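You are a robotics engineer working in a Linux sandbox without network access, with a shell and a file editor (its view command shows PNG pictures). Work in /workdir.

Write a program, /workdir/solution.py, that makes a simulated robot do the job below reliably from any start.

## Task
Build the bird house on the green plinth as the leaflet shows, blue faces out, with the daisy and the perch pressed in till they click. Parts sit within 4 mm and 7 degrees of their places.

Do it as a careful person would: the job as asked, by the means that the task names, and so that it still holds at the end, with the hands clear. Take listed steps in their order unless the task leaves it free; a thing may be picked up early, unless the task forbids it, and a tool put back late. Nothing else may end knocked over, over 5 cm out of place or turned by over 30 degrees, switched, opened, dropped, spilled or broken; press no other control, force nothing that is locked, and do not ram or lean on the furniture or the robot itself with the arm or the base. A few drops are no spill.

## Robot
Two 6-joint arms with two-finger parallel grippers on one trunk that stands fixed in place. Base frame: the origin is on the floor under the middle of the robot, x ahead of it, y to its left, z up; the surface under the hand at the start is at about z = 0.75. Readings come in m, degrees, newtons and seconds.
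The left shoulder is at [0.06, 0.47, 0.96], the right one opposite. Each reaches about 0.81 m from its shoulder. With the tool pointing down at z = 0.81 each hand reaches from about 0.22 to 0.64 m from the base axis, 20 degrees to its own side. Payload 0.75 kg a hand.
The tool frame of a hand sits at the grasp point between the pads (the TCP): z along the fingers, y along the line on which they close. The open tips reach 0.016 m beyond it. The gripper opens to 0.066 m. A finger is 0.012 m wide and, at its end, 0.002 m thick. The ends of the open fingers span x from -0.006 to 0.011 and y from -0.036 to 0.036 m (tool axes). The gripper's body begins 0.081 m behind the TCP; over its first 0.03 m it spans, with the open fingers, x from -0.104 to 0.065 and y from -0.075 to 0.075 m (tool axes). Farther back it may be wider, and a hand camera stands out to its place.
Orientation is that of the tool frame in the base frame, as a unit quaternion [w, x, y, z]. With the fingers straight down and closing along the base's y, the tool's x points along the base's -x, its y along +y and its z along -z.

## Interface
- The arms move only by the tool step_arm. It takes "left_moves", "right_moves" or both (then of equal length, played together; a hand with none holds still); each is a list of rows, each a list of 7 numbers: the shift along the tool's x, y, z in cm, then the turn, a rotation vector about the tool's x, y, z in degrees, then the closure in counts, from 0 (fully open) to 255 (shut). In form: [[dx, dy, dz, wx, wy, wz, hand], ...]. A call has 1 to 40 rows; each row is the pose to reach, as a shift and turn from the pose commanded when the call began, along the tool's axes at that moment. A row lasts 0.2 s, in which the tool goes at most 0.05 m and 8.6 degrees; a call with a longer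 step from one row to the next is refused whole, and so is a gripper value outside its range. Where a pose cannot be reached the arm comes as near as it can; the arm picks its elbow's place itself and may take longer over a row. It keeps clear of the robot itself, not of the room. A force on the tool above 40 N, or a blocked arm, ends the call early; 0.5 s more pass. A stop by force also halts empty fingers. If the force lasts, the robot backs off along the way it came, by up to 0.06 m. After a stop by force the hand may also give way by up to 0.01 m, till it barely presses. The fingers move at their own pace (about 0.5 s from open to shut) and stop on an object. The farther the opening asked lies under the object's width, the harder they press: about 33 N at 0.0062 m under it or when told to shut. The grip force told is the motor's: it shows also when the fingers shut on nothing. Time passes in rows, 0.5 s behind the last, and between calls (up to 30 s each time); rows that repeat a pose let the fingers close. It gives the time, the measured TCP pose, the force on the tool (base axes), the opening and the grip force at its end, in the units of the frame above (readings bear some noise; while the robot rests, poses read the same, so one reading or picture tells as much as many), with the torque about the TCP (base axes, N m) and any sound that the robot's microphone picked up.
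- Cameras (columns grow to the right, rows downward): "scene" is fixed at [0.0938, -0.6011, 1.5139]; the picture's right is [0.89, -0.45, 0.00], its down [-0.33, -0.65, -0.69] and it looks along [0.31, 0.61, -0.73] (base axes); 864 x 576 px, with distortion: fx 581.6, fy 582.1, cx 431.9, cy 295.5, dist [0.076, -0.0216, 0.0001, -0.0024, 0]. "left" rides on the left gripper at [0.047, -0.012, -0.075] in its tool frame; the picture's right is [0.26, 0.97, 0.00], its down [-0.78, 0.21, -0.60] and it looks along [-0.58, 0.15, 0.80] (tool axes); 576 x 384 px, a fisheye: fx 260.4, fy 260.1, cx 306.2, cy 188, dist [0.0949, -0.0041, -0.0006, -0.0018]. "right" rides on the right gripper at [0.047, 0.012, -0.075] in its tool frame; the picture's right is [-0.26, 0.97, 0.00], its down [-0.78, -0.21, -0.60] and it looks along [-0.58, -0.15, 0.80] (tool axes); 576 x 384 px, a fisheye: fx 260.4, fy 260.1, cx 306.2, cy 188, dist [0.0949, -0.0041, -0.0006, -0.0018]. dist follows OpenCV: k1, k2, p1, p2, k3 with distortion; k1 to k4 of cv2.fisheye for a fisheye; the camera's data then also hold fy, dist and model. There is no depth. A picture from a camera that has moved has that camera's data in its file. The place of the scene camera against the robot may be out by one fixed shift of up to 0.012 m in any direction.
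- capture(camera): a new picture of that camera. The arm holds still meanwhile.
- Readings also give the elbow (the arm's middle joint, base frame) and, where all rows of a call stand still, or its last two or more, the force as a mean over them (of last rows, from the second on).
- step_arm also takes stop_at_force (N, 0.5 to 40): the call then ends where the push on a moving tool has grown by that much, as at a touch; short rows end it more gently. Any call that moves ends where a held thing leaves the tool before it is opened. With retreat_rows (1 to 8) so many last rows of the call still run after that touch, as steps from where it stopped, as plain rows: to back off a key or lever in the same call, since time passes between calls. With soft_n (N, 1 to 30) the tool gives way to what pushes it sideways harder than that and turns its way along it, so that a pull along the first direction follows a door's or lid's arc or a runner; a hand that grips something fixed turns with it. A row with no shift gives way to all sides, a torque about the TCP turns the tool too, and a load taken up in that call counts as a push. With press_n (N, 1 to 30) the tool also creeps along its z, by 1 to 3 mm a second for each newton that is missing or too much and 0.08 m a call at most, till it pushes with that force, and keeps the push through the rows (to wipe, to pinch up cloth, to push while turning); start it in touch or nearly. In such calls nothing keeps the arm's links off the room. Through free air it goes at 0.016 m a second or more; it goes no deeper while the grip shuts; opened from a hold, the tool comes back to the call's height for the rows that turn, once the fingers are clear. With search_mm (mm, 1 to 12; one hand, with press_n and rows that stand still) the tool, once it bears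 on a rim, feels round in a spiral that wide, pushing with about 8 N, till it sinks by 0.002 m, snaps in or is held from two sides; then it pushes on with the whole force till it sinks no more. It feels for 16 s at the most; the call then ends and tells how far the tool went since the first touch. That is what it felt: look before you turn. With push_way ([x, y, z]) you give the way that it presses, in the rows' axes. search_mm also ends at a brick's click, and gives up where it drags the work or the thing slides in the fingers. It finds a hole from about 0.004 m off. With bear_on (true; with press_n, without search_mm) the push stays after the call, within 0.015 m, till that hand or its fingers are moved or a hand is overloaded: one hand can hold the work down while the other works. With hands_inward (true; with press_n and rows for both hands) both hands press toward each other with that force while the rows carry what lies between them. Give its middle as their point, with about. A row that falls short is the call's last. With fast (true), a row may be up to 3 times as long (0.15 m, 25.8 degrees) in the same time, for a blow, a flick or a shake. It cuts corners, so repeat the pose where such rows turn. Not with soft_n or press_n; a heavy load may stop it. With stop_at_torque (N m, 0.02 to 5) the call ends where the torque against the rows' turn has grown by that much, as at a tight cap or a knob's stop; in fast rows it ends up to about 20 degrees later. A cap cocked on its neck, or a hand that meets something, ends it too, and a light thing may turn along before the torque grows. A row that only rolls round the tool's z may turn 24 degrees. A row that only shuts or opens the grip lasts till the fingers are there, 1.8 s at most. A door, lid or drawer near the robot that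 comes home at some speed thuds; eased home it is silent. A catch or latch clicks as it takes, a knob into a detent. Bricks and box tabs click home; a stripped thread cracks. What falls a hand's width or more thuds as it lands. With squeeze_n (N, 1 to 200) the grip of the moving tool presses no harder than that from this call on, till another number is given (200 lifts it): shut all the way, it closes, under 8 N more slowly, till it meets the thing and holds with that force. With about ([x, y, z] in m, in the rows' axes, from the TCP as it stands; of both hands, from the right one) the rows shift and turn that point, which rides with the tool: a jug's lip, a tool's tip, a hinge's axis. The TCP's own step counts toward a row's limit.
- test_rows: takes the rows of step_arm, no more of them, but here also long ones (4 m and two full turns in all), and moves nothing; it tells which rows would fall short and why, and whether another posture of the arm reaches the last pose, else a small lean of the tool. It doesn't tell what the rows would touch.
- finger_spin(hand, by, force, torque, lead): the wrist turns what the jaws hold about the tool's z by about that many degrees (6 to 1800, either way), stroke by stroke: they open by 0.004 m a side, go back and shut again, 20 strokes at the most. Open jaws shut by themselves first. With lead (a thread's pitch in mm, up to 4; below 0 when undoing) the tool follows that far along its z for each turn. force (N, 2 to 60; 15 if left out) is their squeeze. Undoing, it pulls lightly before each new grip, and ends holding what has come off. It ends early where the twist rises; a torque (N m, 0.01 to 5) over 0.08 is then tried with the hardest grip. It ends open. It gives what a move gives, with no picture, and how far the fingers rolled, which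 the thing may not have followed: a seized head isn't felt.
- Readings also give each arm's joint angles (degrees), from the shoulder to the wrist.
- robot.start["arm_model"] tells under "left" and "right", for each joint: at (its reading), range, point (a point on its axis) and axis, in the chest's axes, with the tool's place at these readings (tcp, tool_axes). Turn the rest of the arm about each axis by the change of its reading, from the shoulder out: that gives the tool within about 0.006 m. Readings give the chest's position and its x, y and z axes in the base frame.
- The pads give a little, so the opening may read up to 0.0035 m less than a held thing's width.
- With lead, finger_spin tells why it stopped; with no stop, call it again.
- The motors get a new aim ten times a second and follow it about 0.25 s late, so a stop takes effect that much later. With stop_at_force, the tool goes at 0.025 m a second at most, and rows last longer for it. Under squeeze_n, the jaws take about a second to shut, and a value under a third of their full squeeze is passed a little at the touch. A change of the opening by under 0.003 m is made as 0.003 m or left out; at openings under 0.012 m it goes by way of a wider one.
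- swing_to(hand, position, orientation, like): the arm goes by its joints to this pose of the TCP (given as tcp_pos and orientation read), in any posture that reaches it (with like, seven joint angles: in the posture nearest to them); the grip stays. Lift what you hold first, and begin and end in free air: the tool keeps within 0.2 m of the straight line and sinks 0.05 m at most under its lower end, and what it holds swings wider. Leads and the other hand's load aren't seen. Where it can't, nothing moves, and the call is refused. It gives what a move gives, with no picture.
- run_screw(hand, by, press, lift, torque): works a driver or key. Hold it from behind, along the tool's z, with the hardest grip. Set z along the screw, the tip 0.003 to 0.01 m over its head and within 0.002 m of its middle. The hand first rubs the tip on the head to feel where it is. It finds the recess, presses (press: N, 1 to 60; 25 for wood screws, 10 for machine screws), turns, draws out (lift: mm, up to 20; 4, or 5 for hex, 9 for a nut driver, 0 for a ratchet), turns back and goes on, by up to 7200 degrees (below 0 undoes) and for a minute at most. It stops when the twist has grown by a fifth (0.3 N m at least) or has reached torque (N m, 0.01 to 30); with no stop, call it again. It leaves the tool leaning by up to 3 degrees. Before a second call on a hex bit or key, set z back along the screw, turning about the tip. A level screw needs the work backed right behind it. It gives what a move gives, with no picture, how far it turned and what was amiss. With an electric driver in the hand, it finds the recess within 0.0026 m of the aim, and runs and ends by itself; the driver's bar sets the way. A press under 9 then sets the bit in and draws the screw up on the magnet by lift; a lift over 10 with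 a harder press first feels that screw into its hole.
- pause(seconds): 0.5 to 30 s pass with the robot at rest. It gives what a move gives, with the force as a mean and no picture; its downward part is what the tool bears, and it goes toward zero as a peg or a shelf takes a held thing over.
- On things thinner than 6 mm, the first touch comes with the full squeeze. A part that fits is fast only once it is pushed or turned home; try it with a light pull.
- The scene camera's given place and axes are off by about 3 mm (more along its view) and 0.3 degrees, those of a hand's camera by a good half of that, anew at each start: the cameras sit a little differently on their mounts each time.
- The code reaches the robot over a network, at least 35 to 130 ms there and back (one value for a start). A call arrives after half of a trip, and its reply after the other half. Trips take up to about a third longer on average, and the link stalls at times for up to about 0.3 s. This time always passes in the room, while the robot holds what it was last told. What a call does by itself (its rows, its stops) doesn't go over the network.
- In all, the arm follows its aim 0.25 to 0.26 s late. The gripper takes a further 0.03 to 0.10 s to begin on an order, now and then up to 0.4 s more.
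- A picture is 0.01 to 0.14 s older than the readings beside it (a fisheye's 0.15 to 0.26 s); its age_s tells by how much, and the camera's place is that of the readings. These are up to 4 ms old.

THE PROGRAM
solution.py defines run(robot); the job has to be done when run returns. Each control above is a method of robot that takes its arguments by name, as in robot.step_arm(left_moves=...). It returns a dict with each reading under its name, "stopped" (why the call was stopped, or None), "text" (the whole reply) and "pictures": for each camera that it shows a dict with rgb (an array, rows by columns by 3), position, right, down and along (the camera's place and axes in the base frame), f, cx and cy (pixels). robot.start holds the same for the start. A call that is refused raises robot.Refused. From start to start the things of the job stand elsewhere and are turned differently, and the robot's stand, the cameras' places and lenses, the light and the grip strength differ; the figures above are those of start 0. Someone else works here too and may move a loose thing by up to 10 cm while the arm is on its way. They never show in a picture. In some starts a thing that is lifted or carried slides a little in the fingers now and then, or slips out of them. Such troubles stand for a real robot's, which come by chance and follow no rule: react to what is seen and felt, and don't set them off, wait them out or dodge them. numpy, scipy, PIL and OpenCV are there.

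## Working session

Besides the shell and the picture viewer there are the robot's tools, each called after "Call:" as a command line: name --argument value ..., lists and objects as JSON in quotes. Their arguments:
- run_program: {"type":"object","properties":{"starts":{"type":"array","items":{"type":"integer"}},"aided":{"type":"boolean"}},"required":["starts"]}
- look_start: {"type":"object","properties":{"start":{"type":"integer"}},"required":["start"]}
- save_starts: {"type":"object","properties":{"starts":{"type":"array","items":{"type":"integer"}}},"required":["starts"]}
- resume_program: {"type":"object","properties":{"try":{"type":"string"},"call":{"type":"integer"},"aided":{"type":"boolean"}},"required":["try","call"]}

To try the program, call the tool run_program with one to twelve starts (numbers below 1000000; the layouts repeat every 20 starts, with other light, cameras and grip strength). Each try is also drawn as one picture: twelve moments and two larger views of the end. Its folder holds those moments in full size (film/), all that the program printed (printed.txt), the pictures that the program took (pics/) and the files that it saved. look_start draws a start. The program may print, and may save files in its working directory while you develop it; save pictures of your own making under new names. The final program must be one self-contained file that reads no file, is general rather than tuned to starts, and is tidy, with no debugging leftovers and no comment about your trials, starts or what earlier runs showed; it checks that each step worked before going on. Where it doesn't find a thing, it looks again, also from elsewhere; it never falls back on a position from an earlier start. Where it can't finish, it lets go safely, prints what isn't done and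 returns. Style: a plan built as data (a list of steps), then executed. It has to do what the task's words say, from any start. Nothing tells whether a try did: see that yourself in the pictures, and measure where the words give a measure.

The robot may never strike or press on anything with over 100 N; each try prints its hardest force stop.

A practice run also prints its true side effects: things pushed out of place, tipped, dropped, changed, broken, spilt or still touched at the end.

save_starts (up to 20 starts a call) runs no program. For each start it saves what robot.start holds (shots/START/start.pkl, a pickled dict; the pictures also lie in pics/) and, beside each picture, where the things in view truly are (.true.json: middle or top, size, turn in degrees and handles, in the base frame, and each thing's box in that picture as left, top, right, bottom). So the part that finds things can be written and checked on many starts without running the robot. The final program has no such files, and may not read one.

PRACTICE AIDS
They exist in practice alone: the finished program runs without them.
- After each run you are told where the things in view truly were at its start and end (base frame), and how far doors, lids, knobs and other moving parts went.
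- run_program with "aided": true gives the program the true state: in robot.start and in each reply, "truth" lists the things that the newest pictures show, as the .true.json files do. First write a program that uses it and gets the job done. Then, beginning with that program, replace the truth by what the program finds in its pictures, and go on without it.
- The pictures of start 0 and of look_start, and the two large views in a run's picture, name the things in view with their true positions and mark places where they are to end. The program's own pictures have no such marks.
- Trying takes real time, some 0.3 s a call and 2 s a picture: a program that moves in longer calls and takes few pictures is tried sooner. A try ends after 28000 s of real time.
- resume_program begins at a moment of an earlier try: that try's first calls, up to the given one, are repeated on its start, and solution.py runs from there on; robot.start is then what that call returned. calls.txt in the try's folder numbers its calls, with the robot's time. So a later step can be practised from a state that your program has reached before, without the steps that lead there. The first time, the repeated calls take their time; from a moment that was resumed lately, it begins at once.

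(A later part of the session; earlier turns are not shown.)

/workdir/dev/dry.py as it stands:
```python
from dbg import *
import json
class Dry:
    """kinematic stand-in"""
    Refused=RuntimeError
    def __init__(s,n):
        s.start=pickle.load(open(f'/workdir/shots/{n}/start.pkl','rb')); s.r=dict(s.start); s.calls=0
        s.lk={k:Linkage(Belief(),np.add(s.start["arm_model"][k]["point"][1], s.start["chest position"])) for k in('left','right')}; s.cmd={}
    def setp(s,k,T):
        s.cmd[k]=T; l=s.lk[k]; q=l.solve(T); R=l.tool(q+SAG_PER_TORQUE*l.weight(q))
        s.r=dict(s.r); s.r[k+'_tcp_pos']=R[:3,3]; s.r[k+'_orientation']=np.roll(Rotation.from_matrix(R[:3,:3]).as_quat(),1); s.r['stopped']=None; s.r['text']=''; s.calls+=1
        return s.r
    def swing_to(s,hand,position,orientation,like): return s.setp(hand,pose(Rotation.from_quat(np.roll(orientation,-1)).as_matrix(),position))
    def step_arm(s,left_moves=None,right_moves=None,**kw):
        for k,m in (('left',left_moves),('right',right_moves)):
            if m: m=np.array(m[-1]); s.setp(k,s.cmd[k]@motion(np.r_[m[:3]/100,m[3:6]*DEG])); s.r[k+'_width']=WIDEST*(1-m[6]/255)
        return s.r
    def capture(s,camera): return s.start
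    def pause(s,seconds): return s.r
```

```bash
cd /workdir && cat src/76*.py src/78*.py dev/dbg.py dev/exp8.py dev/exp3.py dev/truth.py
```

```text
# ------------------------------------------------------------------------------------ choosing grips

STANDOFF = 0.045
SLACK = 0.014
HAND_OVER = 3.0
TIP = np.array([4, 0, 11]) * MM
HALVES = QUARTERS[::2]


def pinches(width, closing, approach, points, leans, cost=0.0, pad=PAD):
    """Hand poses in a part's frame, each with its width and cost, that put the pads on points (mm)."""
    found = []
    for point, lean, y in product(points, leans, (closing, -closing)):
        z = turn(closing, lean * DEG)[:3, :3] @ approach
        found.append((pose(np.c_[np.cross(y, z), y, z], np.array(point) * MM) @ shift(-pad), width * MM, cost))
    return found


class Grips:
    """The ways to hold one kind of part. Those in one row of poses are alike by the part's symmetry."""

    def __init__(self, kind, symmetries, found):
        poses, widths, costs = map(np.array, zip(*found))
        part = [(SHAPES[kind], SAME)]
        fingers = [(finger, poses @ shift(np.outer(side * openings(widths) / 2, Y))) for finger, side in zip(FINGERS, (1, -1))]
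        clear = (clearance(fingers, part) > 2 * MM) & (clearance([(draw_palm(s), poses) for s in (1, -1)], part) > 6 * MM)
        self.symmetries, self.poses = symmetries, symmetries @ poses[clear, None]
        self.widths, self.costs = (np.repeat(v[clear, None], len(symmetries), 1) for v in (widths, costs))


def openings(widths):
    return np.minimum(widths + SLACK, WIDEST)


def panel_grips(top, sides):
    found = pinches(6, Y, -Z, top, range(-75, 76, 15))
    for side in (1, -1):
        found += pinches(6, Y, -side * X, [(side * x, 0, z) for x, z in sides], range(-40, 41, 20), 0.5)
    return found


GABLE_GRIPS = panel_grips([(0, 0, 132), (22, 0, 112), (-22, 0, 112)], [(28, 40), (28, 70)])
GRIPS = {kind: Grips(kind, *rest) for kind, rest in {
    "post": (SAME[None], [grip for axis in (X, Y) for z, cost in ((50, 0), (75, 0.1), (100, 0.6))
                          for grip in pinches(22, axis, -Z, [(0, 0, z)], range(-105, 106, 15), cost)]),
    "wall": (SAME[None], panel_grips([(0, 0, 80), (18, 0, 82), (-18, 0, 82)], [(28, 35), (28, 60)])),
    "plain gable": (SAME[None], GABLE_GRIPS),
    "drilled gable": (SAME[None], GABLE_GRIPS),
    "fence": (HALVES, pinches(6, Y, -Z, [(8, 0, 42), (-8, 0, 42), (22, 0, 42), (-22, 0, 42)], range(-90, 91, 15))
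              + pinches(60, X, -Z, [(0, 0, 42)], range(-75, 76, 15), 1.5)),
    "daisy": (turn(Z, np.arange(8) * 45 * DEG), pinches(52, X, -Z, [(0, 0, 13)], range(-60, 61, 10), 0, TIP)[::2]),
    "perch": (turn(Z, np.arange(18) * 20 * DEG), pinches(11.2, X, -Z, [(0, 0, 17)], range(-130, -39, 10), 0, TIP)
              + pinches(16, X, -Z, [(0, 0, 41)], range(-60, 1, 15), 1.5, TIP)),
    "roof": (HALVES, [grip for y, cost in ((0, 0), (18, 0.6), (36, 2))
                      for grip in pinches(14, X, -Z, [(0, y, 92)], range(-75, 76, 15), cost, TIP)]),
}.items()}


def rising(T, *heights):
    """A part's poses as it moves along its own z."""
    return T @ shift(np.outer(heights, Z))


def lifting(part):
    return shift(np.outer([0, 0.03], Z)) @ part.pose()


def holding_costs(scene, arm, part, grips, widths, track):
    """What it costs to take or leave a part at the first pose of a track, and to move it along the track."""
    flat, opened = grips.reshape(-1, 4, 4), openings(widths).ravel()
    coming = [track[0] @ flat @ shift(-way * Z) for way in (STANDOFF, STANDOFF / 2)]
    joints = arm.linkage.solve(np.array([*coming, *(T @ flat for T in track)]))
    steps = np.nan_to_num(np.abs(np.diff(joints, axis=0)), nan=np.pi).max((0, 2))
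    costs = np.where(steps < 50 * DEG, strain(joints).max(0) + 2 * steps, np.inf)
    gaps, fixtures = np.full(len(flat), FAR), scene.fixtures(part)
    for stage in np.roll(joints, -2, 0):
        able = np.nonzero(np.isfinite(costs) & (gaps > MM))[0]
        gaps[able] = np.minimum(gaps[able], Passage(arm, fixtures, opened[able]).gaps(stage[able]))
    return np.where(gaps > MM, costs + 4 * np.exp(-gaps.clip(0) / 0.004), np.inf).reshape(widths.shape)


def elbow_room(giver, given, taker, grips, widths):
    """The gaps between a hand at one grip of a part and the other hand at each of many, also as either backs away."""
    grip, width = given
    held = [giver.linkage.hand_pieces(grip @ shift(-way * Z), openings(width)) for way in (0, 0.02)]
    gaps = np.full(len(grips), FAR)
    for way, pieces in ((0, held[0]), (0.02, held[0]), (STANDOFF, held[0]), (0, held[1])):
        able = np.nonzero(gaps > 5 * MM)[0]
        hands = taker.linkage.hand_pieces(grips[able] @ shift(-way * Z), openings(widths[able]))
        gaps[able] = np.minimum(gaps[able], clearance(hands, pieces))
    return gaps


def meeting(scene, part, arms, holds):
    """The cost and pose of a part in the air where two arms can have it by their (grip, width)."""
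    dice, count = scene.dice, 6000
    places = dice.uniform([0.32, -0.15, 0.9], [0.48, 0.15, 1.15], (count, 3))
    poses = pose(Rotation.random(count, dice).as_matrix(), places) @ shift(-part.shape.middle)
    joints = np.array([[arm.linkage.solve(poses @ grip @ shift(-way * Z)) for way in (0, STANDOFF)]
                       for arm, (grip, _) in zip(arms, holds)])
    steps = np.nan_to_num(np.abs(joints[:, 0] - joints[:, 1]), nan=np.pi).max((0, 2))
    costs = strain(joints).max(1).sum(0) + np.where(steps < 30 * DEG, 2 * steps, np.inf)
    costs += 4 * (places[:, 2] - 1) + 8 * part.shape.size * (1 - poses[:, 2, 2])
    best, fixtures = np.argsort(costs)[:min(40, np.isfinite(costs).sum())], scene.fixtures(part)
    for arm, (grip, width), stages in zip(arms, holds, joints):
        for stage in stages:
            best = best[Passage(arm, fixtures, openings(width), (part.shape, inverse(grip))).gaps(stage[best]) > 0.022]
    return (costs[best[0]], poses[best[0]]) if len(best) else (np.inf, None)


@dataclass
class Way:
    """How a part gets to its seat: one arm holds it so, and may have to pass it to the other."""
    cost: float
    part: Thing = None
    arm: Arm = None
    hold: tuple = None
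    next_hold: tuple = None
    meeting: np.ndarray = None


def passing(scene, offer, needs):
    """The best way to go on from an offer by a hand-over. Needs are the other arm's costs for each row of grips."""
    grips, taker = GRIPS[offer.part.kind], scene.other(offer.arm)
    rows = np.nonzero(np.isfinite(needs))[0]
    poses, widths = grips.poses[rows].reshape(-1, 4, 4), grips.widths[rows].ravel()
    gaps = elbow_room(offer.arm, offer.hold, taker, poses, widths)
    costs = np.repeat(needs[rows], len(grips.symmetries)) + np.where(gaps > 5 * MM, 6 * np.exp(-gaps / 0.008), np.inf)
    best = Way(np.inf)
    for i in np.argsort(costs)[:min(8, np.isfinite(costs).sum())]:
        if offer.cost + costs[i] + HAND_OVER < best.cost - 1:
            cost, T = meeting(scene, offer.part, (offer.arm, taker), (offer.hold, (poses[i], widths[i])))
            way = replace(offer, cost=offer.cost + costs[i] + HAND_OVER + cost / 2, next_hold=(poses[i], widths[i]), meeting=T)
            best = min(best, way, key=lambda w: w.cost)
    return best


def seating_costs(scene, arm, part, track):
    grips = GRIPS[part.kind]
    return (holding_costs(scene, arm, part, grips.poses, grips.widths, track) + grips.costs).min(1)


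def way_from_table(scene, parts, track):
    """The best way for one of several like parts to get to the seat where a track begins."""
    grips, best, offers = GRIPS[parts[0].kind], Way(np.inf), []
    needs = {arm: seating_costs(scene, arm, parts[0], track) for arm in scene.arms}
    for part, arm in product(parts, scene.arms):
        costs = holding_costs(scene, arm, part, grips.poses, grips.widths, lifting(part))
        for index in zip(*np.nonzero(np.isfinite(costs))):
            offer = Way(costs[index], part, arm, (grips.poses[index], grips.widths[index]))
            best = min(best, replace(offer, cost=offer.cost + needs[arm][index[0]]), key=lambda w: w.cost)
            offers.append(replace(offer, cost=offer.cost + grips.costs[index] / 2))
    for offer in sorted(offers, key=lambda w: w.cost + needs[scene.other(w.arm)].min())[:60]:
        if offer.cost + needs[scene.other(offer.arm)].min() + HAND_OVER < best.cost - 1:
            best = min(best, passing(scene, offer, needs[scene.other(offer.arm)]), key=lambda w: w.cost)
    return best
# ----------------------------------------------------------------------------------- handling parts

def sight_of(scene, arm, part):
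    """Takes a picture that has to show a part about where it is thought to be."""
    photo = scene.observe(arm)
    if not photo.shows(part):
        part.loosen(spread(4, 4))
        photo.matches[part] = scene.track(photo.view, arm, part)
    if not photo.shows(part):
        raise Trouble(f"the {part.kind} is not where it was")


def pinch(scene, arm, part, hold):
    """Closes in on a part, correcting by sight, and shuts the fingers on it."""
    grip, width = hold
    arm.set_opening(openings(width))
    scene.go(arm, arm.linkage.solve(part.pose() @ grip @ shift(-STANDOFF * Z)))
    for way, within in ((0.022, 2 * MM), (0, 1.2 * MM)):
        sight_of(scene, arm, part)
        arm.move(part.pose() @ grip @ shift(-way * Z), 0.01, within)
    arm.set_opening(0)
    if abs(arm.opening + PAD_GIVE - width) > 2.5 * MM:
        raise Trouble(f"the fingers missed the {part.kind}")


def load(arm, part):
    """Notes that a part now goes with a hand, midway between the pads."""
    part.put(arm.hand, part.pose(), spread(1.5, 2), arm.hand.pose())
    arm.load = part


def let_go(arm, width):
    """Takes the strain out of the arm, opens the fingers and backs away."""
    arm.ease()
    arm.set_opening(openings(width))
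    arm.load = None
    arm.move(arm.hand.pose() @ shift(-STANDOFF * Z), 0.01)


def pick_up(scene, way):
    arm, part = way.arm, way.part
    scene.park(scene.other(arm))
    pinch(scene, arm, part, way.hold)
    load(arm, part)
    arm.move(shift(0.03 * Z) @ arm.hand.pose(), 0.008)
    sight_of(scene, arm, part)


def hand_over(scene, way):
    giver, taker, part = way.arm, scene.other(way.arm), way.part
    scene.go(giver, giver.linkage.solve(way.meeting @ inverse(part.local)))
    pinch(scene, taker, part, way.next_hold)
    load(taker, part)
    let_go(giver, way.hold[1])
    sight_of(scene, taker, part)
    scene.park(giver)
import pickle, numpy as np, cv2
from core import *
np.set_printoptions(precision=2,suppress=True,linewidth=200)
def load(run):
    f=open(run+'/log.pkl','rb'); L=[]
    while True:
        try: L.append(pickle.load(f))
        except (EOFError,pickle.UnpicklingError): return L
class Fake:
    def __init__(s,start): s.start=start
def wire(im,view,shape,M,col,sc):
    for pl in shape.solids:
        V=[]
        from itertools import combinations
        n=len(pl)
        if n>16: continue
        for c in combinations(range(n),3):
            A=pl[list(c),:3]
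            if abs(np.linalg.det(A))>1e-4:
                p=np.linalg.solve(A,-pl[list(c),3])
                if (pl[:,:3]@p+pl[:,3]).max()<1e-6: V.append((p,set(np.nonzero(abs(pl[:,:3]@p+pl[:,3])<1e-6)[0])))
        for (p,a),(q,b) in combinations(V,2):
            if len(a&b)>=2:
                P=carry(M,np.linspace(p,q,30))
                if P[:,2].min()>-0.02: cv2.polylines(im,[np.int32(((view.project(P)+.5)*sc-.5)*8)],False,col,1,cv2.LINE_AA,3)
def overlay(scene,view,arm,sc=2,things=None,hands=False):
    im=cv2.resize(np.uint8(view.rgb[...,::-1]),None,fx=sc,fy=sc,interpolation=cv2.INTER_CUBIC)
    eye=inverse(arm.camera.pose())
    for t in things or scene.things:
        if not t.known: continue
        M=eye@t.pose(); P,_=view.outline(t.shape,M,scene.screens(arm,t),gap=3)
        for u in view.project(carry(M,P)): cv2.circle(im,tuple(np.int32(((u+.5)*sc-.5)*8).tolist()),5,(0,0,255),-1,cv2.LINE_AA,3)
    if hands:
        for a in scene.arms:
            for sh,T in (a.pieces()[1:3] if a is arm else a.pieces()): wire(im,view,sh,eye@T,(0,255,0),sc)
    return im
def P(x,y,z,yaw): return shift([x,y,z])@turn(Z,yaw*DEG)
def setup0(scene):
    flat=spread([1,1,.05],[.02,.02,.5])
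    def add(k,par,T,s): t=scene.add(k); t.put(par,T,s); return t
    pl=add('plinth',None,P(.429,.044,.75,-77),flat); bl=add('left board',None,P(.423,.336,.75,-84),flat); br=add('right board',None,P(.432,-.233,.75,-90),flat)
    for (x,y),yaw in zip(POST_RACK,(0,90,0,-90)): add('post',bl,bl.pose()@P(x*MM,y*MM,.013,yaw),spread(.3,.7))
    for (x,y),k in zip(PANEL_RACK,('wall','wall','drilled gable','plain gable')): add(k,bl,bl.pose()@P(x*MM,y*MM,.013,0),spread(.5,[2.5,.2,.5]))
    for x,y in FENCE_RACK: add('fence',br,br.pose()@P(x*MM,y*MM,.013,0),spread(.5,[2.5,.2,.5]))
    add('roof',br,P(.452,-.173,.759,-90),flat); add('daisy',br,P(.364,-.285,.759,-90),flat*[1,1,1,1,1,20])
    add('perch',br,P(.351,-.373,.767,79+180)@turn(X,90*DEG)@shift([0,0,-.0245]),spread(1,[1,1,0.1]))
def replay(L,scene,cb):
    for i,(n,kw,r) in enumerate(L):
        if 'left_tcp_pos' in r and i:
            for a in scene.arms: a.note(r)
        for a in scene.arms:
            if a.name in r['pictures']: cb(i,a,View(r['pictures'][a.name],a.cast),r['pictures'][a.name])
class Log:
    def __init__(s,robot): s.robot=robot; s.start=robot.start; s.Refused=robot.Refused; s.f=open('log.pkl','wb'); pickle.dump(('start',{},robot.start),s.f); s.n=0
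    def __getattr__(s,n):
        def f(**kw):
            r=getattr(s.robot,n)(**kw); s.n+=1; pickle.dump((n,kw,r),s.f); s.f.flush(); return r
        return f
import core, time
OUT=[None]
def say(*a):
    if OUT[0] is None: OUT[0]=open('out.txt','w')
    print(*a,file=OUT[0],flush=True)
def report(sc):
    for t in sc.things:
        if t.known:
            T=t.pose(); say(f'  {t.kind:14s}',(t.middle()*1e3).round(1),f'yaw {heading(T)/DEG:.1f} z-axis',T[:3,2].round(2))
def trace(robot):
    o=Scene.observe
    def observe(s,arm,things=None):
        p=o(s,arm,things); say(f'[{robot.n}] {arm.name[0]} pic',' '.join(f"{t.kind.replace(' ','')[:6]}:{m.edges}/{m.edge_share:.2f}{'' if m.good else f'!{m.colour_share:.1f}'}" for t,m in p.matches.items() if m and m.edges>14)); return p
    Scene.observe=observe
    se=core.search
    def search(sc,t,*a,**k):
        t0=time.time(); r=se(sc,t,*a,**k); say(f'[{robot.n}] search {t.kind} {time.time()-t0:.0f}s',[(round(float(s),1),len(f),(carry(f[0],t.shape.middle[None])[0]*1e3).round().tolist()) for s,f in r[:3]]); return r
    core.search=search
def save(sc,name):
    robot=sc.robot; sc.robot=None
    pickle.dump(sc,open(name,'wb')); sc.robot=robot
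def resume(robot,name):
    robot=Log(robot); trace(robot); sc=pickle.load(open(name,'rb')); sc.robot=robot
    import re; robot.n=int(re.findall(r'state(\d+)',name)[0]); return sc
def rel(T):
    t=twist(T); return f'{(t[:3]*1e3).round(2)}mm {(t[3:]/DEG).round(2)}deg'
def snap(sc,arm,name,things=None):
    p=sc.observe(arm); cv2.imwrite(f'{name}.png',overlay(sc,p.view,arm,things=things)); return p
def press(arm,poses,forces,point,relax=False):
    joints=arm.linkage.solve(np.array(poses)@inverse(arm.load.local))
    push=[arm.give(q,f,carry(T,point[None])[0]) for q,f,T in zip(joints,forces*np.ones((len(poses),3)),poses)]
    arm.follow(joints,np.array(push),relax)
def measure(sc,arm,extra=()):
    part=arm.load; pl=sc.all('plinth')[0]; o=sc.other(arm); b=part.local.copy(); p0=pl.pose(); notes=''
    def unsettle(t,k):
        if t is part: t.loosen(k*spread([1,.2,1],[.4,1.5,.4]),arm.hand.pose()@shift(PAD))
        elif t is pl: t.loosen(k*spread(1.5,.7)*LEVEL)
        else: t.loosen(k*spread(.15,[.5,.5,.3]))
    for t in (pl,part,*extra): unsettle(t,1)
    for a in (o,arm):
        ph=sc.observe(a)
        for t in (pl,part,*extra):
            for k in (3,6):
                if ph.matches[t] and ph.matches[t].edges>25 and not(ph.shows(t) and ph.matches[t].edge_share>.7): unsettle(t,k); ph.matches[t]=sc.track(ph.view,a,t); notes+=f' retry {a.name[0]} {t.kind} {k} {ph.matches[t].edge_share:.2f}'
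    d=twist(shift(-PAD)@part.local@inverse(b)@shift(PAD))
    return f'slip {(d[:3]*1e3).round(1)} {(d[3:]/DEG).round(1)} plinth {(twist(inverse(p0)@pl.pose())[[0,1,5]]*[1e3,1e3,57.3]).round(1)}'+notes
from dbg import *
def run(robot):
    sc=resume(robot,'/workdir/runs/020_start0/state111.pkl'); robot=sc.robot
    arm,o=sc.arms; part=arm.load; pl=sc.all('plinth')[0]; seat=at(-50,65,6,-90); first=True
    for sx,sy,th,side in [(1,1,8,.6),(-1,1,8,.6),(-1,-1,8,.6),(1,-1,8,.6)]*2:
        S=pl.pose()@seat; s=np.array([sx,sy,0.]); c=s*.011; axis=np.cross(Z,s)
        def T(inset,z,tilt,yaw=0): return S@shift(-s*inset*MM+z*MM*Z)@turn(axis,tilt*DEG,c)@turn(Z,yaw*DEG)
        def state():
            M=inverse(pl.pose()@seat)@part.pose(); return (carry(M,c[None])[0]-c)*1e3,twist(M)[3:]/DEG
        def now(): p,r=state(); return f'{p.round(1)} {r.round(1)} Fz {arm.reply["left_ft_force"][2]}'
        F=lambda lateral,down: S[:3,:3]@(s*lateral-down*Z)
        arm.move(T(3.5,24,th)@inverse(part.local),.005,within=1.5*MM,point=carry(part.local,c[None])[0]); say(robot.n,(sx,sy,th,side),'hover',now())
        d=20-18*np.tan(th*DEG)
        press(arm,between(part.pose(),T(3.5,d,th),3),F(0,1),c); say('  down',now())
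        tilt=th
        for nxt in (th,th*.66,th*.33,0,0):
            z=state()[0][2]
            press(arm,[T(0,z-1,t,y) for t,y in zip(np.linspace(tilt,nxt,7)[1:],(2,2,-2,-2,1,0))],F(side,1),c); say(f'  {nxt:4.1f}',now()); tilt=nxt
        if state()[0][2]<16: press(arm,between(part.pose(),T(0,0,0),4),F(0,3),c); say('  home',now())
        arm.ease(); say('  seen',measure(sc,arm),now())
        if state()[0][2]<1 and first:
            first=False
            for f in (X,-X,Y,-Y):
                press(arm,[T(0,0,0)]*2,S[:3,:3]@(f*.7-2*Z),.075*Z); say('  lean',f,measure(sc,arm),now())
            arm.ease()
        arm.move(shift(.03*Z)@arm.hand.pose(),.005)
from dbg import *
def run(robot):
    robot=Log(robot); trace(robot); sc=Scene(robot)
    try:
        survey(sc); report(sc); save(sc,f'state{robot.n}.pkl')
        pl=sc.all('plinth')[0]; seat=at(-50,65,6,-90)
        w=way_from_table(sc,sc.all('post'),rising(pl.pose()@seat,0,.01,.032)); say('way',w.cost,w.arm.name,rel(w.hold[0]))
        pick_up(sc,w); arm,part=w.arm,w.part
        say('in hand vs plan',rel(w.hold[0]@part.local),arm.opening)
        sc.go(arm,arm.linkage.solve(pl.pose()@seat@shift(.035*Z)@inverse(part.local)))
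        save(sc,f'state{robot.n}.pkl'); snap(sc,arm,'own'); say('rel',rel(inverse(pl.pose()@seat)@part.pose()))
        o=sc.other(arm); before=[]
        for i in range(3):
            before.append(sc.face(o,carry(pl.pose()@seat,np.array([[0,0,.025]]))[0],.16,[part,pl],before))
            snap(sc,o,f'obs{i}'); say('rel',rel(inverse(pl.pose()@seat)@part.pose()),np.sqrt(np.diag(sc.belief.relation(pl,part)[2]))*[1e3,1e3,1e3,57,57,57])
    finally: save(sc,f'state{robot.n}.pkl')
from dbg import *
import json
from dry import Dry
def things_of(n):
    T={}
    for cam in ('scene','left','right'):
        for t in json.load(open(f'/workdir/shots/{n}/pics/000_{cam}.true.json'))['things']: T[(t['name'],tuple(t['centre']))]=t
    return list(T.values())
def true_scene(n):
    sc=Scene(Dry(n)); sc.unseen=[]; TT=things_of(n); s=spread(.3,.2)
    def get(name): return [t for t in TT if name in t['name']]
    def add(k,par,T): t=sc.add(k); t.put(par,T,s); return t
    def flat(t,z=.75): return P(*t['centre'][:2],z,t['yaw'])
    add('plinth',sc.table,flat(get('plinth')[0]))
    w=sorted(get('side wall'),key=lambda t:t['centre'][0])[0]
    bl=add('left board',sc.table,flat(w)@inverse(at(*PANEL_RACK[0],0)))
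    br=add('right board',sc.table,flat([t for t in get('parts board') if t['centre'][1]<0][0]))
    for xy,yaw in zip(POST_RACK,(0,90,0,-90)): add('post',bl,bl.pose()@at(*xy,13,yaw))
    for xy,k in zip(PANEL_RACK,PANELS): add(k,bl,bl.pose()@at(*xy,13))
    for xy in FENCE_RACK: add('fence',br,br.pose()@at(*xy,13))
    add('roof',sc.table,flat(get('roof')[0],.759))
    d=get('daisy')[0]; add('daisy',sc.table,flat(d,.759))
    p=get('perch')[0]
    add('perch',sc.table,P(*p['centre'],p['yaw']+180)@turn(X,p['tilt']*DEG)@shift([0,0,-.0245]))
    c=br.pose()[:3,3]
    lf=get('lealeaf') or [t for t in TT if 'leaflet' in t['name'] and 'yaw' in t and t['centre'][2]>.85]
    add('leaflet',sc.table,P(*(np.array(lf[0]['centre'][:2]) if lf else c[:2]+[.225,.045]),.75,-90)@shift([0,.004,0]))
    add('lamp',sc.table,P(c[0]+.157,c[1]-.28,.75,-90))
    for a in sc.arms:
        T=a.linkage.tool(a.holding(PARKED)); a.command=T; a.note(sc.robot.setp(a.name,T))
    return sc
```

View /workdir/start0/pics/000_scene.png

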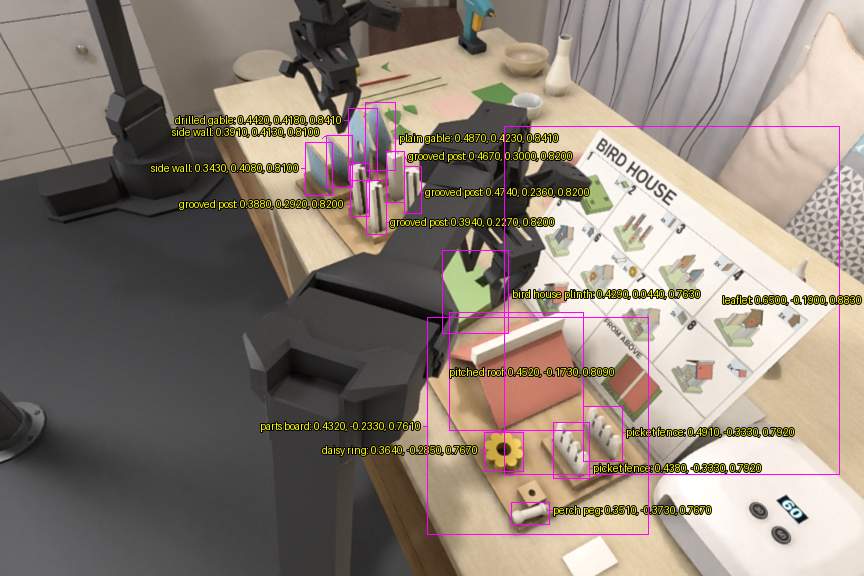

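```bash
cd /workdir && ls runs | tail -30 && ls runs/025*/ && cat runs/025*/out.txt | head -120 && cat tmp/p2.py && cat dev/dry.py
```

```text
002_start0
003_start0
004_start0
005_start0
006_start0
007_start0
008_start0
009_start0
010_start0
010_start21
011_start0
012_start1
013_start10
013_start13
013_start18
013_start2
013_start4
013_start6
014_start0
015_start0
016_start0
017_start0
018_start0
019_start0
020_start0
021_start0
022_start0
023_start0
024_start0
025_start0
calls.txt
film
film.png
log.pkl
out.txt
pics
printed.txt
solution.py
112 (1, 1, 8, 0.6) hover [-2.7 -2.9 24.4] [-7.9  8.3  0.1] Fz -1.1
  down [-1.6 -1.6 17.5] [-7.8  7.9 -0.1] Fz 2.0
   8.0 [ 1.3 -0.1 12.3] [-7.7  7.2  0.7] Fz -2.4
   5.3 [ 1.4  0.9 10. ] [-5.   4.8  0.4] Fz 2.0
   2.6 [1.9 1.4 7.5] [-2.5  1.8  0.4] Fz -0.5
   0.0 [3.2 1.3 1.5] [ 0.2 -0.8  0.6] Fz -1.9
   0.0 [2.8 2.3 0.4] [ 0.4 -0.6  0.2] Fz -0.8
  home [2.7 2.3 0.3] [ 0.3 -0.5  0.2] Fz 2.1
[122] r pic plinth:294/1.00 leftbo:49/0.67 post:45/0.85!0.3 rightb:34/0.66
[124] l pic plinth:188/0.98 roof:19/0.89 leftbo:105/0.97 post:106/0.87 post:54/0.99 rightb:28/0.80
  seen slip [-0.3  0.6 -0. ] [-0.4  0.  -0.1] plinth [ 2.1 -1.5  0.2] retry r post 3 0.83 retry r post 6 0.85 [0.6 1.4 0.1] [ 0.8 -0.4  0.1] Fz -0.7
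[127] r pic plinth:285/0.99 leftbo:49/0.71 post:42/0.87!0.4 rightb:34/0.75
[129] l pic plinth:189/0.98 roof:18/0.92 leftbo:104/0.94 post:104/0.89 post:55/1.00 rightb:28/0.83
  lean [1. 0. 0.] slip [-0.1  0.3 -0. ] [-0.4 -0.1 -0.3] plinth [ 0.1 -0.1  0. ] retry r post 3 0.87 retry r post 6 0.85 [ 1.1  2.1 -0.1] [ 0.9 -0.5  0.4] Fz 3.2
[132] r pic plinth:283/0.99 leftbo:45/0.72 post:42/0.86!0.3 rightb:33/0.77
[134] l pic plinth:193/0.98 roof:17/0.84 leftbo:108/0.97 post:114/0.85 post:58/0.98 rightb:27/0.79
  lean [-1. -0. -0.] slip [-0.2  0.1  0.3] [-0.7 -0.3 -0.3] plinth [-0.4 -0.1  0.2] retry r post 3 0.86 retry r post 6 0.88 [ 0.8  1.9 -0.4] [ 0.9 -0.2 -0.1] Fz 2.2
[137] r pic plinth:276/0.99 leftbo:40/0.77 post:43/0.81!0.3 rightb:33/0.80
[139] l pic plinth:191/0.98 roof:17/0.90 leftbo:110/0.97 post:113/0.83 post:57/0.98 rightb:26/0.84
  lean [0. 1. 0.] slip [-0.1  0.2 -0. ] [-0.3 -0.2 -0.1] plinth [ 0.2  0.2 -0. ] retry r post 3 0.84 retry r post 6 0.87 [ 1.1  2.8 -0.3] [ 0.5 -0.5 -0.1] Fz 3.9
[142] r pic plinth:275/0.99 leftbo:36/0.80 post:43/0.79!0.3 rightb:33/0.74
[144] l pic plinth:191/0.97 roof:16/0.90 leftbo:108/0.98 post:114/0.87 post:59/0.99 rightb:25/0.82
  lean [-0. -1. -0.] slip [ 0.1  0.1 -0. ] [-0.3 -0.4 -0.1] plinth [ 0.1  0.1 -0. ] retry r post 3 0.78 retry r post 6 0.80 [ 1.1  2.8 -0.3] [ 0.6 -0.4 -0.1] Fz 0.9
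149 (-1, 1, 8, 0.6) hover [ 4.3 -3.4 25.2] [-8.2 -7.8 -0. ] Fz -2.0
  down [ 5.2 -3.2 16.1] [-8.1 -8.2 -0.1] Fz 6.7
   8.0 [ 1.2  2.1 15.3] [-7.9 -7.8 -0.3] Fz 1.4
   5.3 [ 1.1  2.1 11.8] [-5.1 -4.9 -0.3] Fz -1.1
   2.6 [0.9 2.7 8.9] [-2.7 -2.7 -0. ] Fz 0.2
   0.0 [0.9 2.7 5.1] [ 0.1  0.3 -0.2] Fz -2.1
   0.0 [0.4 2.4 3.9] [ 0.3  0.1 -0.3] Fz -0.7
  home [ 0.9  2.  -0.2] [ 0.5 -0.2  0.2] Fz 4.3
[159] r pic plinth:273/0.99 leftbo:36/0.82 post:46/0.73!0.3 rightb:34/0.92
[161] l pic plinth:186/0.97 leftbo:111/0.97 post:16/0.98 post:86/0.90 post:60/0.99 rightb:24/0.83
  seen slip [ 0.8 -1.1 -0.3] [ 0.9 -0.5  0.9] plinth [-0.1  0.1  0.1] retry r post 3 0.79 retry r post 6 0.80 [ 0.3  0.2 -0. ] [-0.7 -0.5 -0.3] Fz -0.7
164 (-1, -1, 8, 0.6) hover [ 4.2  3.3 22.9] [ 7.9 -8.1  0.1] Fz -0.9
  down [ 4.3  2.8 17.2] [ 7.8 -8.2  0.1] Fz 3.4
   8.0 [-0.3 -2.2 16.4] [ 7.4 -7.8 -0.1] Fz -0.7
   5.3 [-3.3 -2.1 16.6] [ 5.2 -4.8 -0.1] Fz -1.3
   2.6 [-3.3 -3.2 16.8] [ 2.3 -2.3  0.1] Fz 0.0
   0.0 [-3.7 -3.  15.8] [-0.   0.3  0.3] Fz 1.0
   0.0 [-3.2 -3.9 13.3] [-0.3  0.2  0.5] Fz -2.7
  home [-2.3 -3.8  3.5] [ 0.2 -0.6  0.9] Fz 8.4
[174] r pic plinth:298/0.97 leftbo:55/0.84 post:59/0.82 rightb:33/0.93
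[176] l pic plinth:179/0.97 leftbo:112/0.98 post:19/0.95 post:91/0.92 post:66/0.98 rightb:24/0.78
  seen slip [0.2 0.  0.1] [-0.1 -2.  -0. ] plinth [-2.8  1.5  0.9] [0.5 0.7 3.2] [ 0.2 -2.5 -0. ] Fz -1.0
180 (1, -1, 8, 0.6) hover [-2.8  4.1 24.5] [8.1 8.1 0.3] Fz -1.6
  down [-1.   3.2 20.3] [8.3 7.8 0.7] Fz 2.1
   8.0 [ 3.  -3.  18.8] [7.8 7.4 0.4] Fz -2.6
   5.3 [ 4.  -1.7 19.8] [5.2 4.7 0.6] Fz 0.5
   2.6 [ 6.  -0.9 20.8] [2.8 1.8 0.5] Fz 0.2
   0.0 [ 5.4 -0.9 21.8] [ 0.1 -0.7  0.2] Fz 0.1
   0.0 [ 5.3 -1.9 22.2] [-0.1 -0.8  0.4] Fz -1.9
[189] r pic plinth:307/0.96 leftbo:124/0.90 post:97/0.79 rightb:33/0.88
[191] l pic plinth:183/1.00 roof:16/0.93 leftbo:124/0.97 post:52/0.97 post:120/0.85 post:48/0.99 rightb:26/0.81
  seen slip [-0.7  0.3  0.6] [ 0.4  3.1 -0.2] plinth [-3.7  1.1  0.2] [ 2.5  2.2 21.8] [-0.5  2.3  0.6] Fz -2.1
197 (1, 1, 8, 0.6) hover [-3.1 -3.4 25.1] [-7.8  7.7 -0.1] Fz -1.1
  down [-1.5 -2.5 16.6] [-7.7  7.6 -0. ] Fz 3.4
   8.0 [ 2.  -0.6 12.1] [-7.5  6.8  0.4] Fz -1.1
   5.3 [2.  0.1 9.9] [-5.   4.3  0.1] Fz 2.1
   2.6 [2.2 0.7 7. ] [-2.4  1.6  0.2] Fz 0.1
   0.0 [3.  0.9 1. ] [ 0.1 -1.1  0.2] Fz -3.3
   0.0 [ 3.2  1.1 -0.4] [ 0.4 -1.   0.2] Fz -1.7
  home [ 3.   0.7 -0.4] [ 0.3 -0.9  0.2] Fz 2.0
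[207] r pic plinth:297/0.97 leftbo:61/0.80 post:43/0.84!0.4 rightb:34/0.90
[209] l pic plinth:191/0.96 roof:16/0.88 leftbo:107/0.99 post:18/0.92 post:105/0.90 post:65/0.98 rightb:25/0.78
  seen slip [-0.2  0.6 -0.4] [-0.3  0.4 -0.4] plinth [ 0.4 -0.9  0.2] retry r post 3 0.89 retry r post 6 0.88 [1.  2.5 0.1] [ 0.7 -0.4  0.4] Fz -0.9
213 (-1, 1, 8, 0.6) hover [ 3.2 -4.4 24.3] [-8.2 -8.2 -0. ] Fz 0.4
  down [ 4.3 -4.1 16.3] [-8.4 -8.4 -0.1] Fz 2.4
   8.0 [ 1.2  1.4 13. ] [-7.9 -8.1  0.2] Fz -0.3
   5.3 [-0.3  2.  11.4] [-5.4 -5.1 -0.1] Fz 3.0
   2.6 [-0.9  2.4  9.3] [-2.6 -2.6  0.1] Fz -0.1
   0.0 [-1.2  2.4  5.2] [0.  0.  0.2] Fz -2.0
   0.0 [-0.3  1.6  3.6] [0.2 0.1 0.2] Fz -1.3
  home [ 0.4  0.6 -0.2] [ 0.1 -0.5  0.5] Fz 7.1
[223] r pic plinth:295/0.96 leftbo:58/0.84 post:46/0.88!0.4 rightb:34/0.98
[225] l pic plinth:189/0.97 leftbo:107/0.98 post:22/0.99 post:116/0.81 post:67/0.98 rightb:22/0.81
  seen slip [0.1 0.3 0. ] [-0.9 -1.2 -0.3] plinth [-0.3 -0.1  0.1] retry r post 3 0.89 retry r post 6 0.88 [ 1.3  3.3 -0.1] [ 1.1 -1.6  0.4] Fz -0.2
231 (-1, -1, 8, 0.6) hover [ 3.6  2.8 22.7] [ 7.8 -8.2 -0. ] Fz -2.0
  down [ 3.9  2.2 19.8] [ 7.9 -8.1  0.4] Fz 1.5
   8.0 [-6.2 -7.8 20.3] [ 7.1 -7.5  0.2] Fz -1.4
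   5.3 [-7.  -7.8 23.5] [ 5.  -4.5  0.5] Fz 0.6
   2.6 [-6.3 -8.5 24.8] [ 2.1 -2.2  0.4] Fz -0.4
   0.0 [-6.4 -8.1 25.6] [-0.7  0.5  0.4] Fz 0.2
   0.0 [-5.6 -7.1 26.3] [-0.7  0.4  0.8] Fz -0.9
[240] r pic plinth:308/0.97 leftbo:133/0.87 post:90/0.92 rightb:34/0.95
[242] l pic plinth:163/0.99 leftbo:151/0.98 post:43/0.98 post:124/0.87 post:89/0.97 rightb:24/0.79
  seen slip [ 0.5 -1.2 -0.2] [1.5 0.5 0.6] plinth [ 0.1 -0.  -0. ] [ -6.6 -10.7  26.8] [-2.2  1.   0.6] Fz -0.8
246 (1, -1, 8, 0.6) hover [-2.9  3.9 24.9] [ 8.1  8.  -0.2] Fz -0.4
  down [-3.2  3.7 17.3] [7.9 7.9 0.1] Fz 3.6
   8.0 [ 1.6 -1.1 15.9] [8.1 7.7 0.5] Fz -1.1
   5.3 [ 2.5 -1.7 13.6] [5.3 4.7 0.4] Fz -0.5
   2.6 [ 2.9 -1.9 10.6] [2.5 2.  0.6] Fz 1.0
   0.0 [ 3.3 -2.2  7.4] [-0.3 -0.9  0.5] Fz -0.9
   0.0 [ 3.6 -2.3  1.8] [-0.2 -0.8  0.7] Fz -2.0
  home [ 2.5 -1.7  0.1] [-0.2 -0.8  0.5] Fz 6.7
[256] r pic plinth:300/0.96 leftbo:63/0.82 post:45/0.83 rightb:34/0.92
[258] l pic plinth:190/0.97 leftbo:109/0.98 post:21/0.96 post:107/0.87 post:67/0.99 rightb:23/0.76
  seen slip [-0.1  0.   0.2] [ 0.   0.5 -0. ] plinth [-1.  -1.   0.5] [ 0.1  0.1 -0.1] [-0.3 -0.3 -0. ] Fz 0.3
import sys,time; sys.path.insert(0,'dev')
from truth import *
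GAB=at(0,-35,26)
SEATS=[('post',at(-50,65,6,-90),20),('post',at(50,65,6,180),20),('post',at(-50,-35,6,0),20),('post',at(50,-35,6,90),20),
('wall',at(-50,15,26,-90),95),('wall',at(50,15,26,90),95),('plain gable',at(0,65,26,180),95),('drilled gable',GAB,95),
('perch',GAB@at(0,2,25)@UPRIGHT,10),('daisy',GAB@at(0,2,70)@UPRIGHT,10),('fence',at(-56,-71,14),14),('fence',at(56,-71,14),14),('roof',at(0,15,107),40)]
def desc(part,h):
    g=h[0]; p=(g@np.r_[PAD,1])[:3]*1e3
    return f'{np.degrees(np.arccos(-g[2,2])):.0f}@{p[2]:.0f}'+('' if h[1]<.055 else 'E')
for arg in sys.argv[1:]:
    n=int(arg.split(':')[0]); sc=true_scene(n); pl=sc.all('plinth')[0]
    if ':' in arg:
        x,y,yaw=map(float,arg.split(':')[1].split(',')); pl.put(sc.table,P(x,y,.75,yaw),spread(.1,.1))
    out=[]; t0=time.time()
    for k,T,trav in SEATS:
        parts=[t for t in sc.all(k) if t.parent is not pl]
        track=rising(pl.pose()@T,0,trav*MM/2,trav*MM+.012)
        w=way_from_table(sc,parts,track)
        if w.part is None: out.append(k[:4]+' NONE'); parts[0].put(pl,pl.pose()@T,spread(.1,.1)); continue
        out.append(f"{k[:4]} {w.cost:.1f} {w.arm.name[0]}{desc(w.part,w.hold)}"+(f'>{desc(w.part,w.next_hold)}' if w.next_hold else ''))
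        w.part.put(pl,pl.pose()@T,spread(.1,.1))
    print(arg,(pl.middle()[:2]*1e3).round(),round(heading(pl.pose())/DEG),f'{time.time()-t0:.0f}s',' | '.join(out),flush=True)
from dbg import *
import json
class Dry:
    """kinematic stand-in"""
    Refused=RuntimeError
    def __init__(s,n):
        s.start=pickle.load(open(f'/workdir/shots/{n}/start.pkl','rb')); s.r=dict(s.start); s.calls=0
        s.lk={k:Linkage(Belief(),np.add(s.start["arm_model"][k]["point"][1], s.start["chest position"])) for k in('left','right')}; s.cmd={}
    def setp(s,k,T):
        s.cmd[k]=T; l=s.lk[k]; q=l.solve(T); R=l.tool(q+SAG_PER_TORQUE*l.weight(q))
        s.r=dict(s.r); s.r[k+'_tcp_pos']=R[:3,3]; s.r[k+'_orientation']=np.roll(Rotation.from_matrix(R[:3,:3]).as_quat(),1); s.r['stopped']=None; s.r['text']=''; s.calls+=1
        return s.r
    def swing_to(s,hand,position,orientation,like): return s.setp(hand,pose(Rotation.from_quat(np.roll(orientation,-1)).as_matrix(),position))
    def step_arm(s,left_moves=None,right_moves=None,**kw):
        for k,m in (('left',left_moves),('right',right_moves)):
            if m: m=np.array(m[-1]); s.setp(k,s.cmd[k]@motion(np.r_[m[:3]/100,m[3:6]*DEG])); s.r[k+'_width']=WIDEST*(1-m[6]/255)
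        return s.r
    def capture(s,camera): return s.start
    def pause(s,seconds): return s.r
```

```bash
cd /workdir && ls runs/025_start0/pics | head -8; cat tmp/mk.py; python3 tmp/mk.py tmp/a.png 2 1.3 $(ls runs/025_start0/pics/*.png | sed -n '4,5p'); cat runs/025_start0/printed.txt | head; sed -n 112,125p runs/025_start0/calls.txt | cut -c1-200
```

```text
138_right.json
138_right.png
150_right.json
150_right.png
152_left.json
152_left.png
155_right.json
155_right.png
#!/usr/bin/env python3
# montage: mk.py out cols scale files...
import sys, cv2, numpy as np, os
out,cols,sc=sys.argv[1],int(sys.argv[2]),float(sys.argv[3])
ims=[]
for f in sys.argv[4:]:
    crop=None
    if '@' in f: f,c=f.split('@'); crop=list(map(int,c.split(',')))
    im=cv2.imread(f)
    if crop: im=im[crop[1]:crop[3],crop[0]:crop[2]]
    im=cv2.resize(im,None,fx=sc,fy=sc,interpolation=cv2.INTER_CUBIC if sc>1 else cv2.INTER_AREA)
    cv2.putText(im,os.path.basename(f)[:-4],(3,14),0,0.5,(0,0,255),1)
    ims.append(im)
H=max(i.shape[0] for i in ims); W=max(i.shape[1] for i in ims)
ims=[cv2.copyMakeBorder(i,0,H-i.shape[0],0,W-i.shape[1],0) for i in ims]
while len(ims)%cols: ims.append(np.zeros_like(ims[0]))
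cv2.imwrite(out,np.vstack([np.hstack(ims[j:j+cols]) for j in range(0,len(ims),cols)]))
112 254.5 s step_arm
113 256.1 s step_arm
114 258.4 s step_arm
115 260.6 s step_arm
116 262.8 s step_arm
117 265.0 s step_arm
118 267.2 s step_arm
119 269.0 s step_arm
120 270.0 s step_arm
121 271.6 s pause
122 271.6 s capture
123 273.9 s pause
124 274.0 s capture
125 275.8 s step_arm
```

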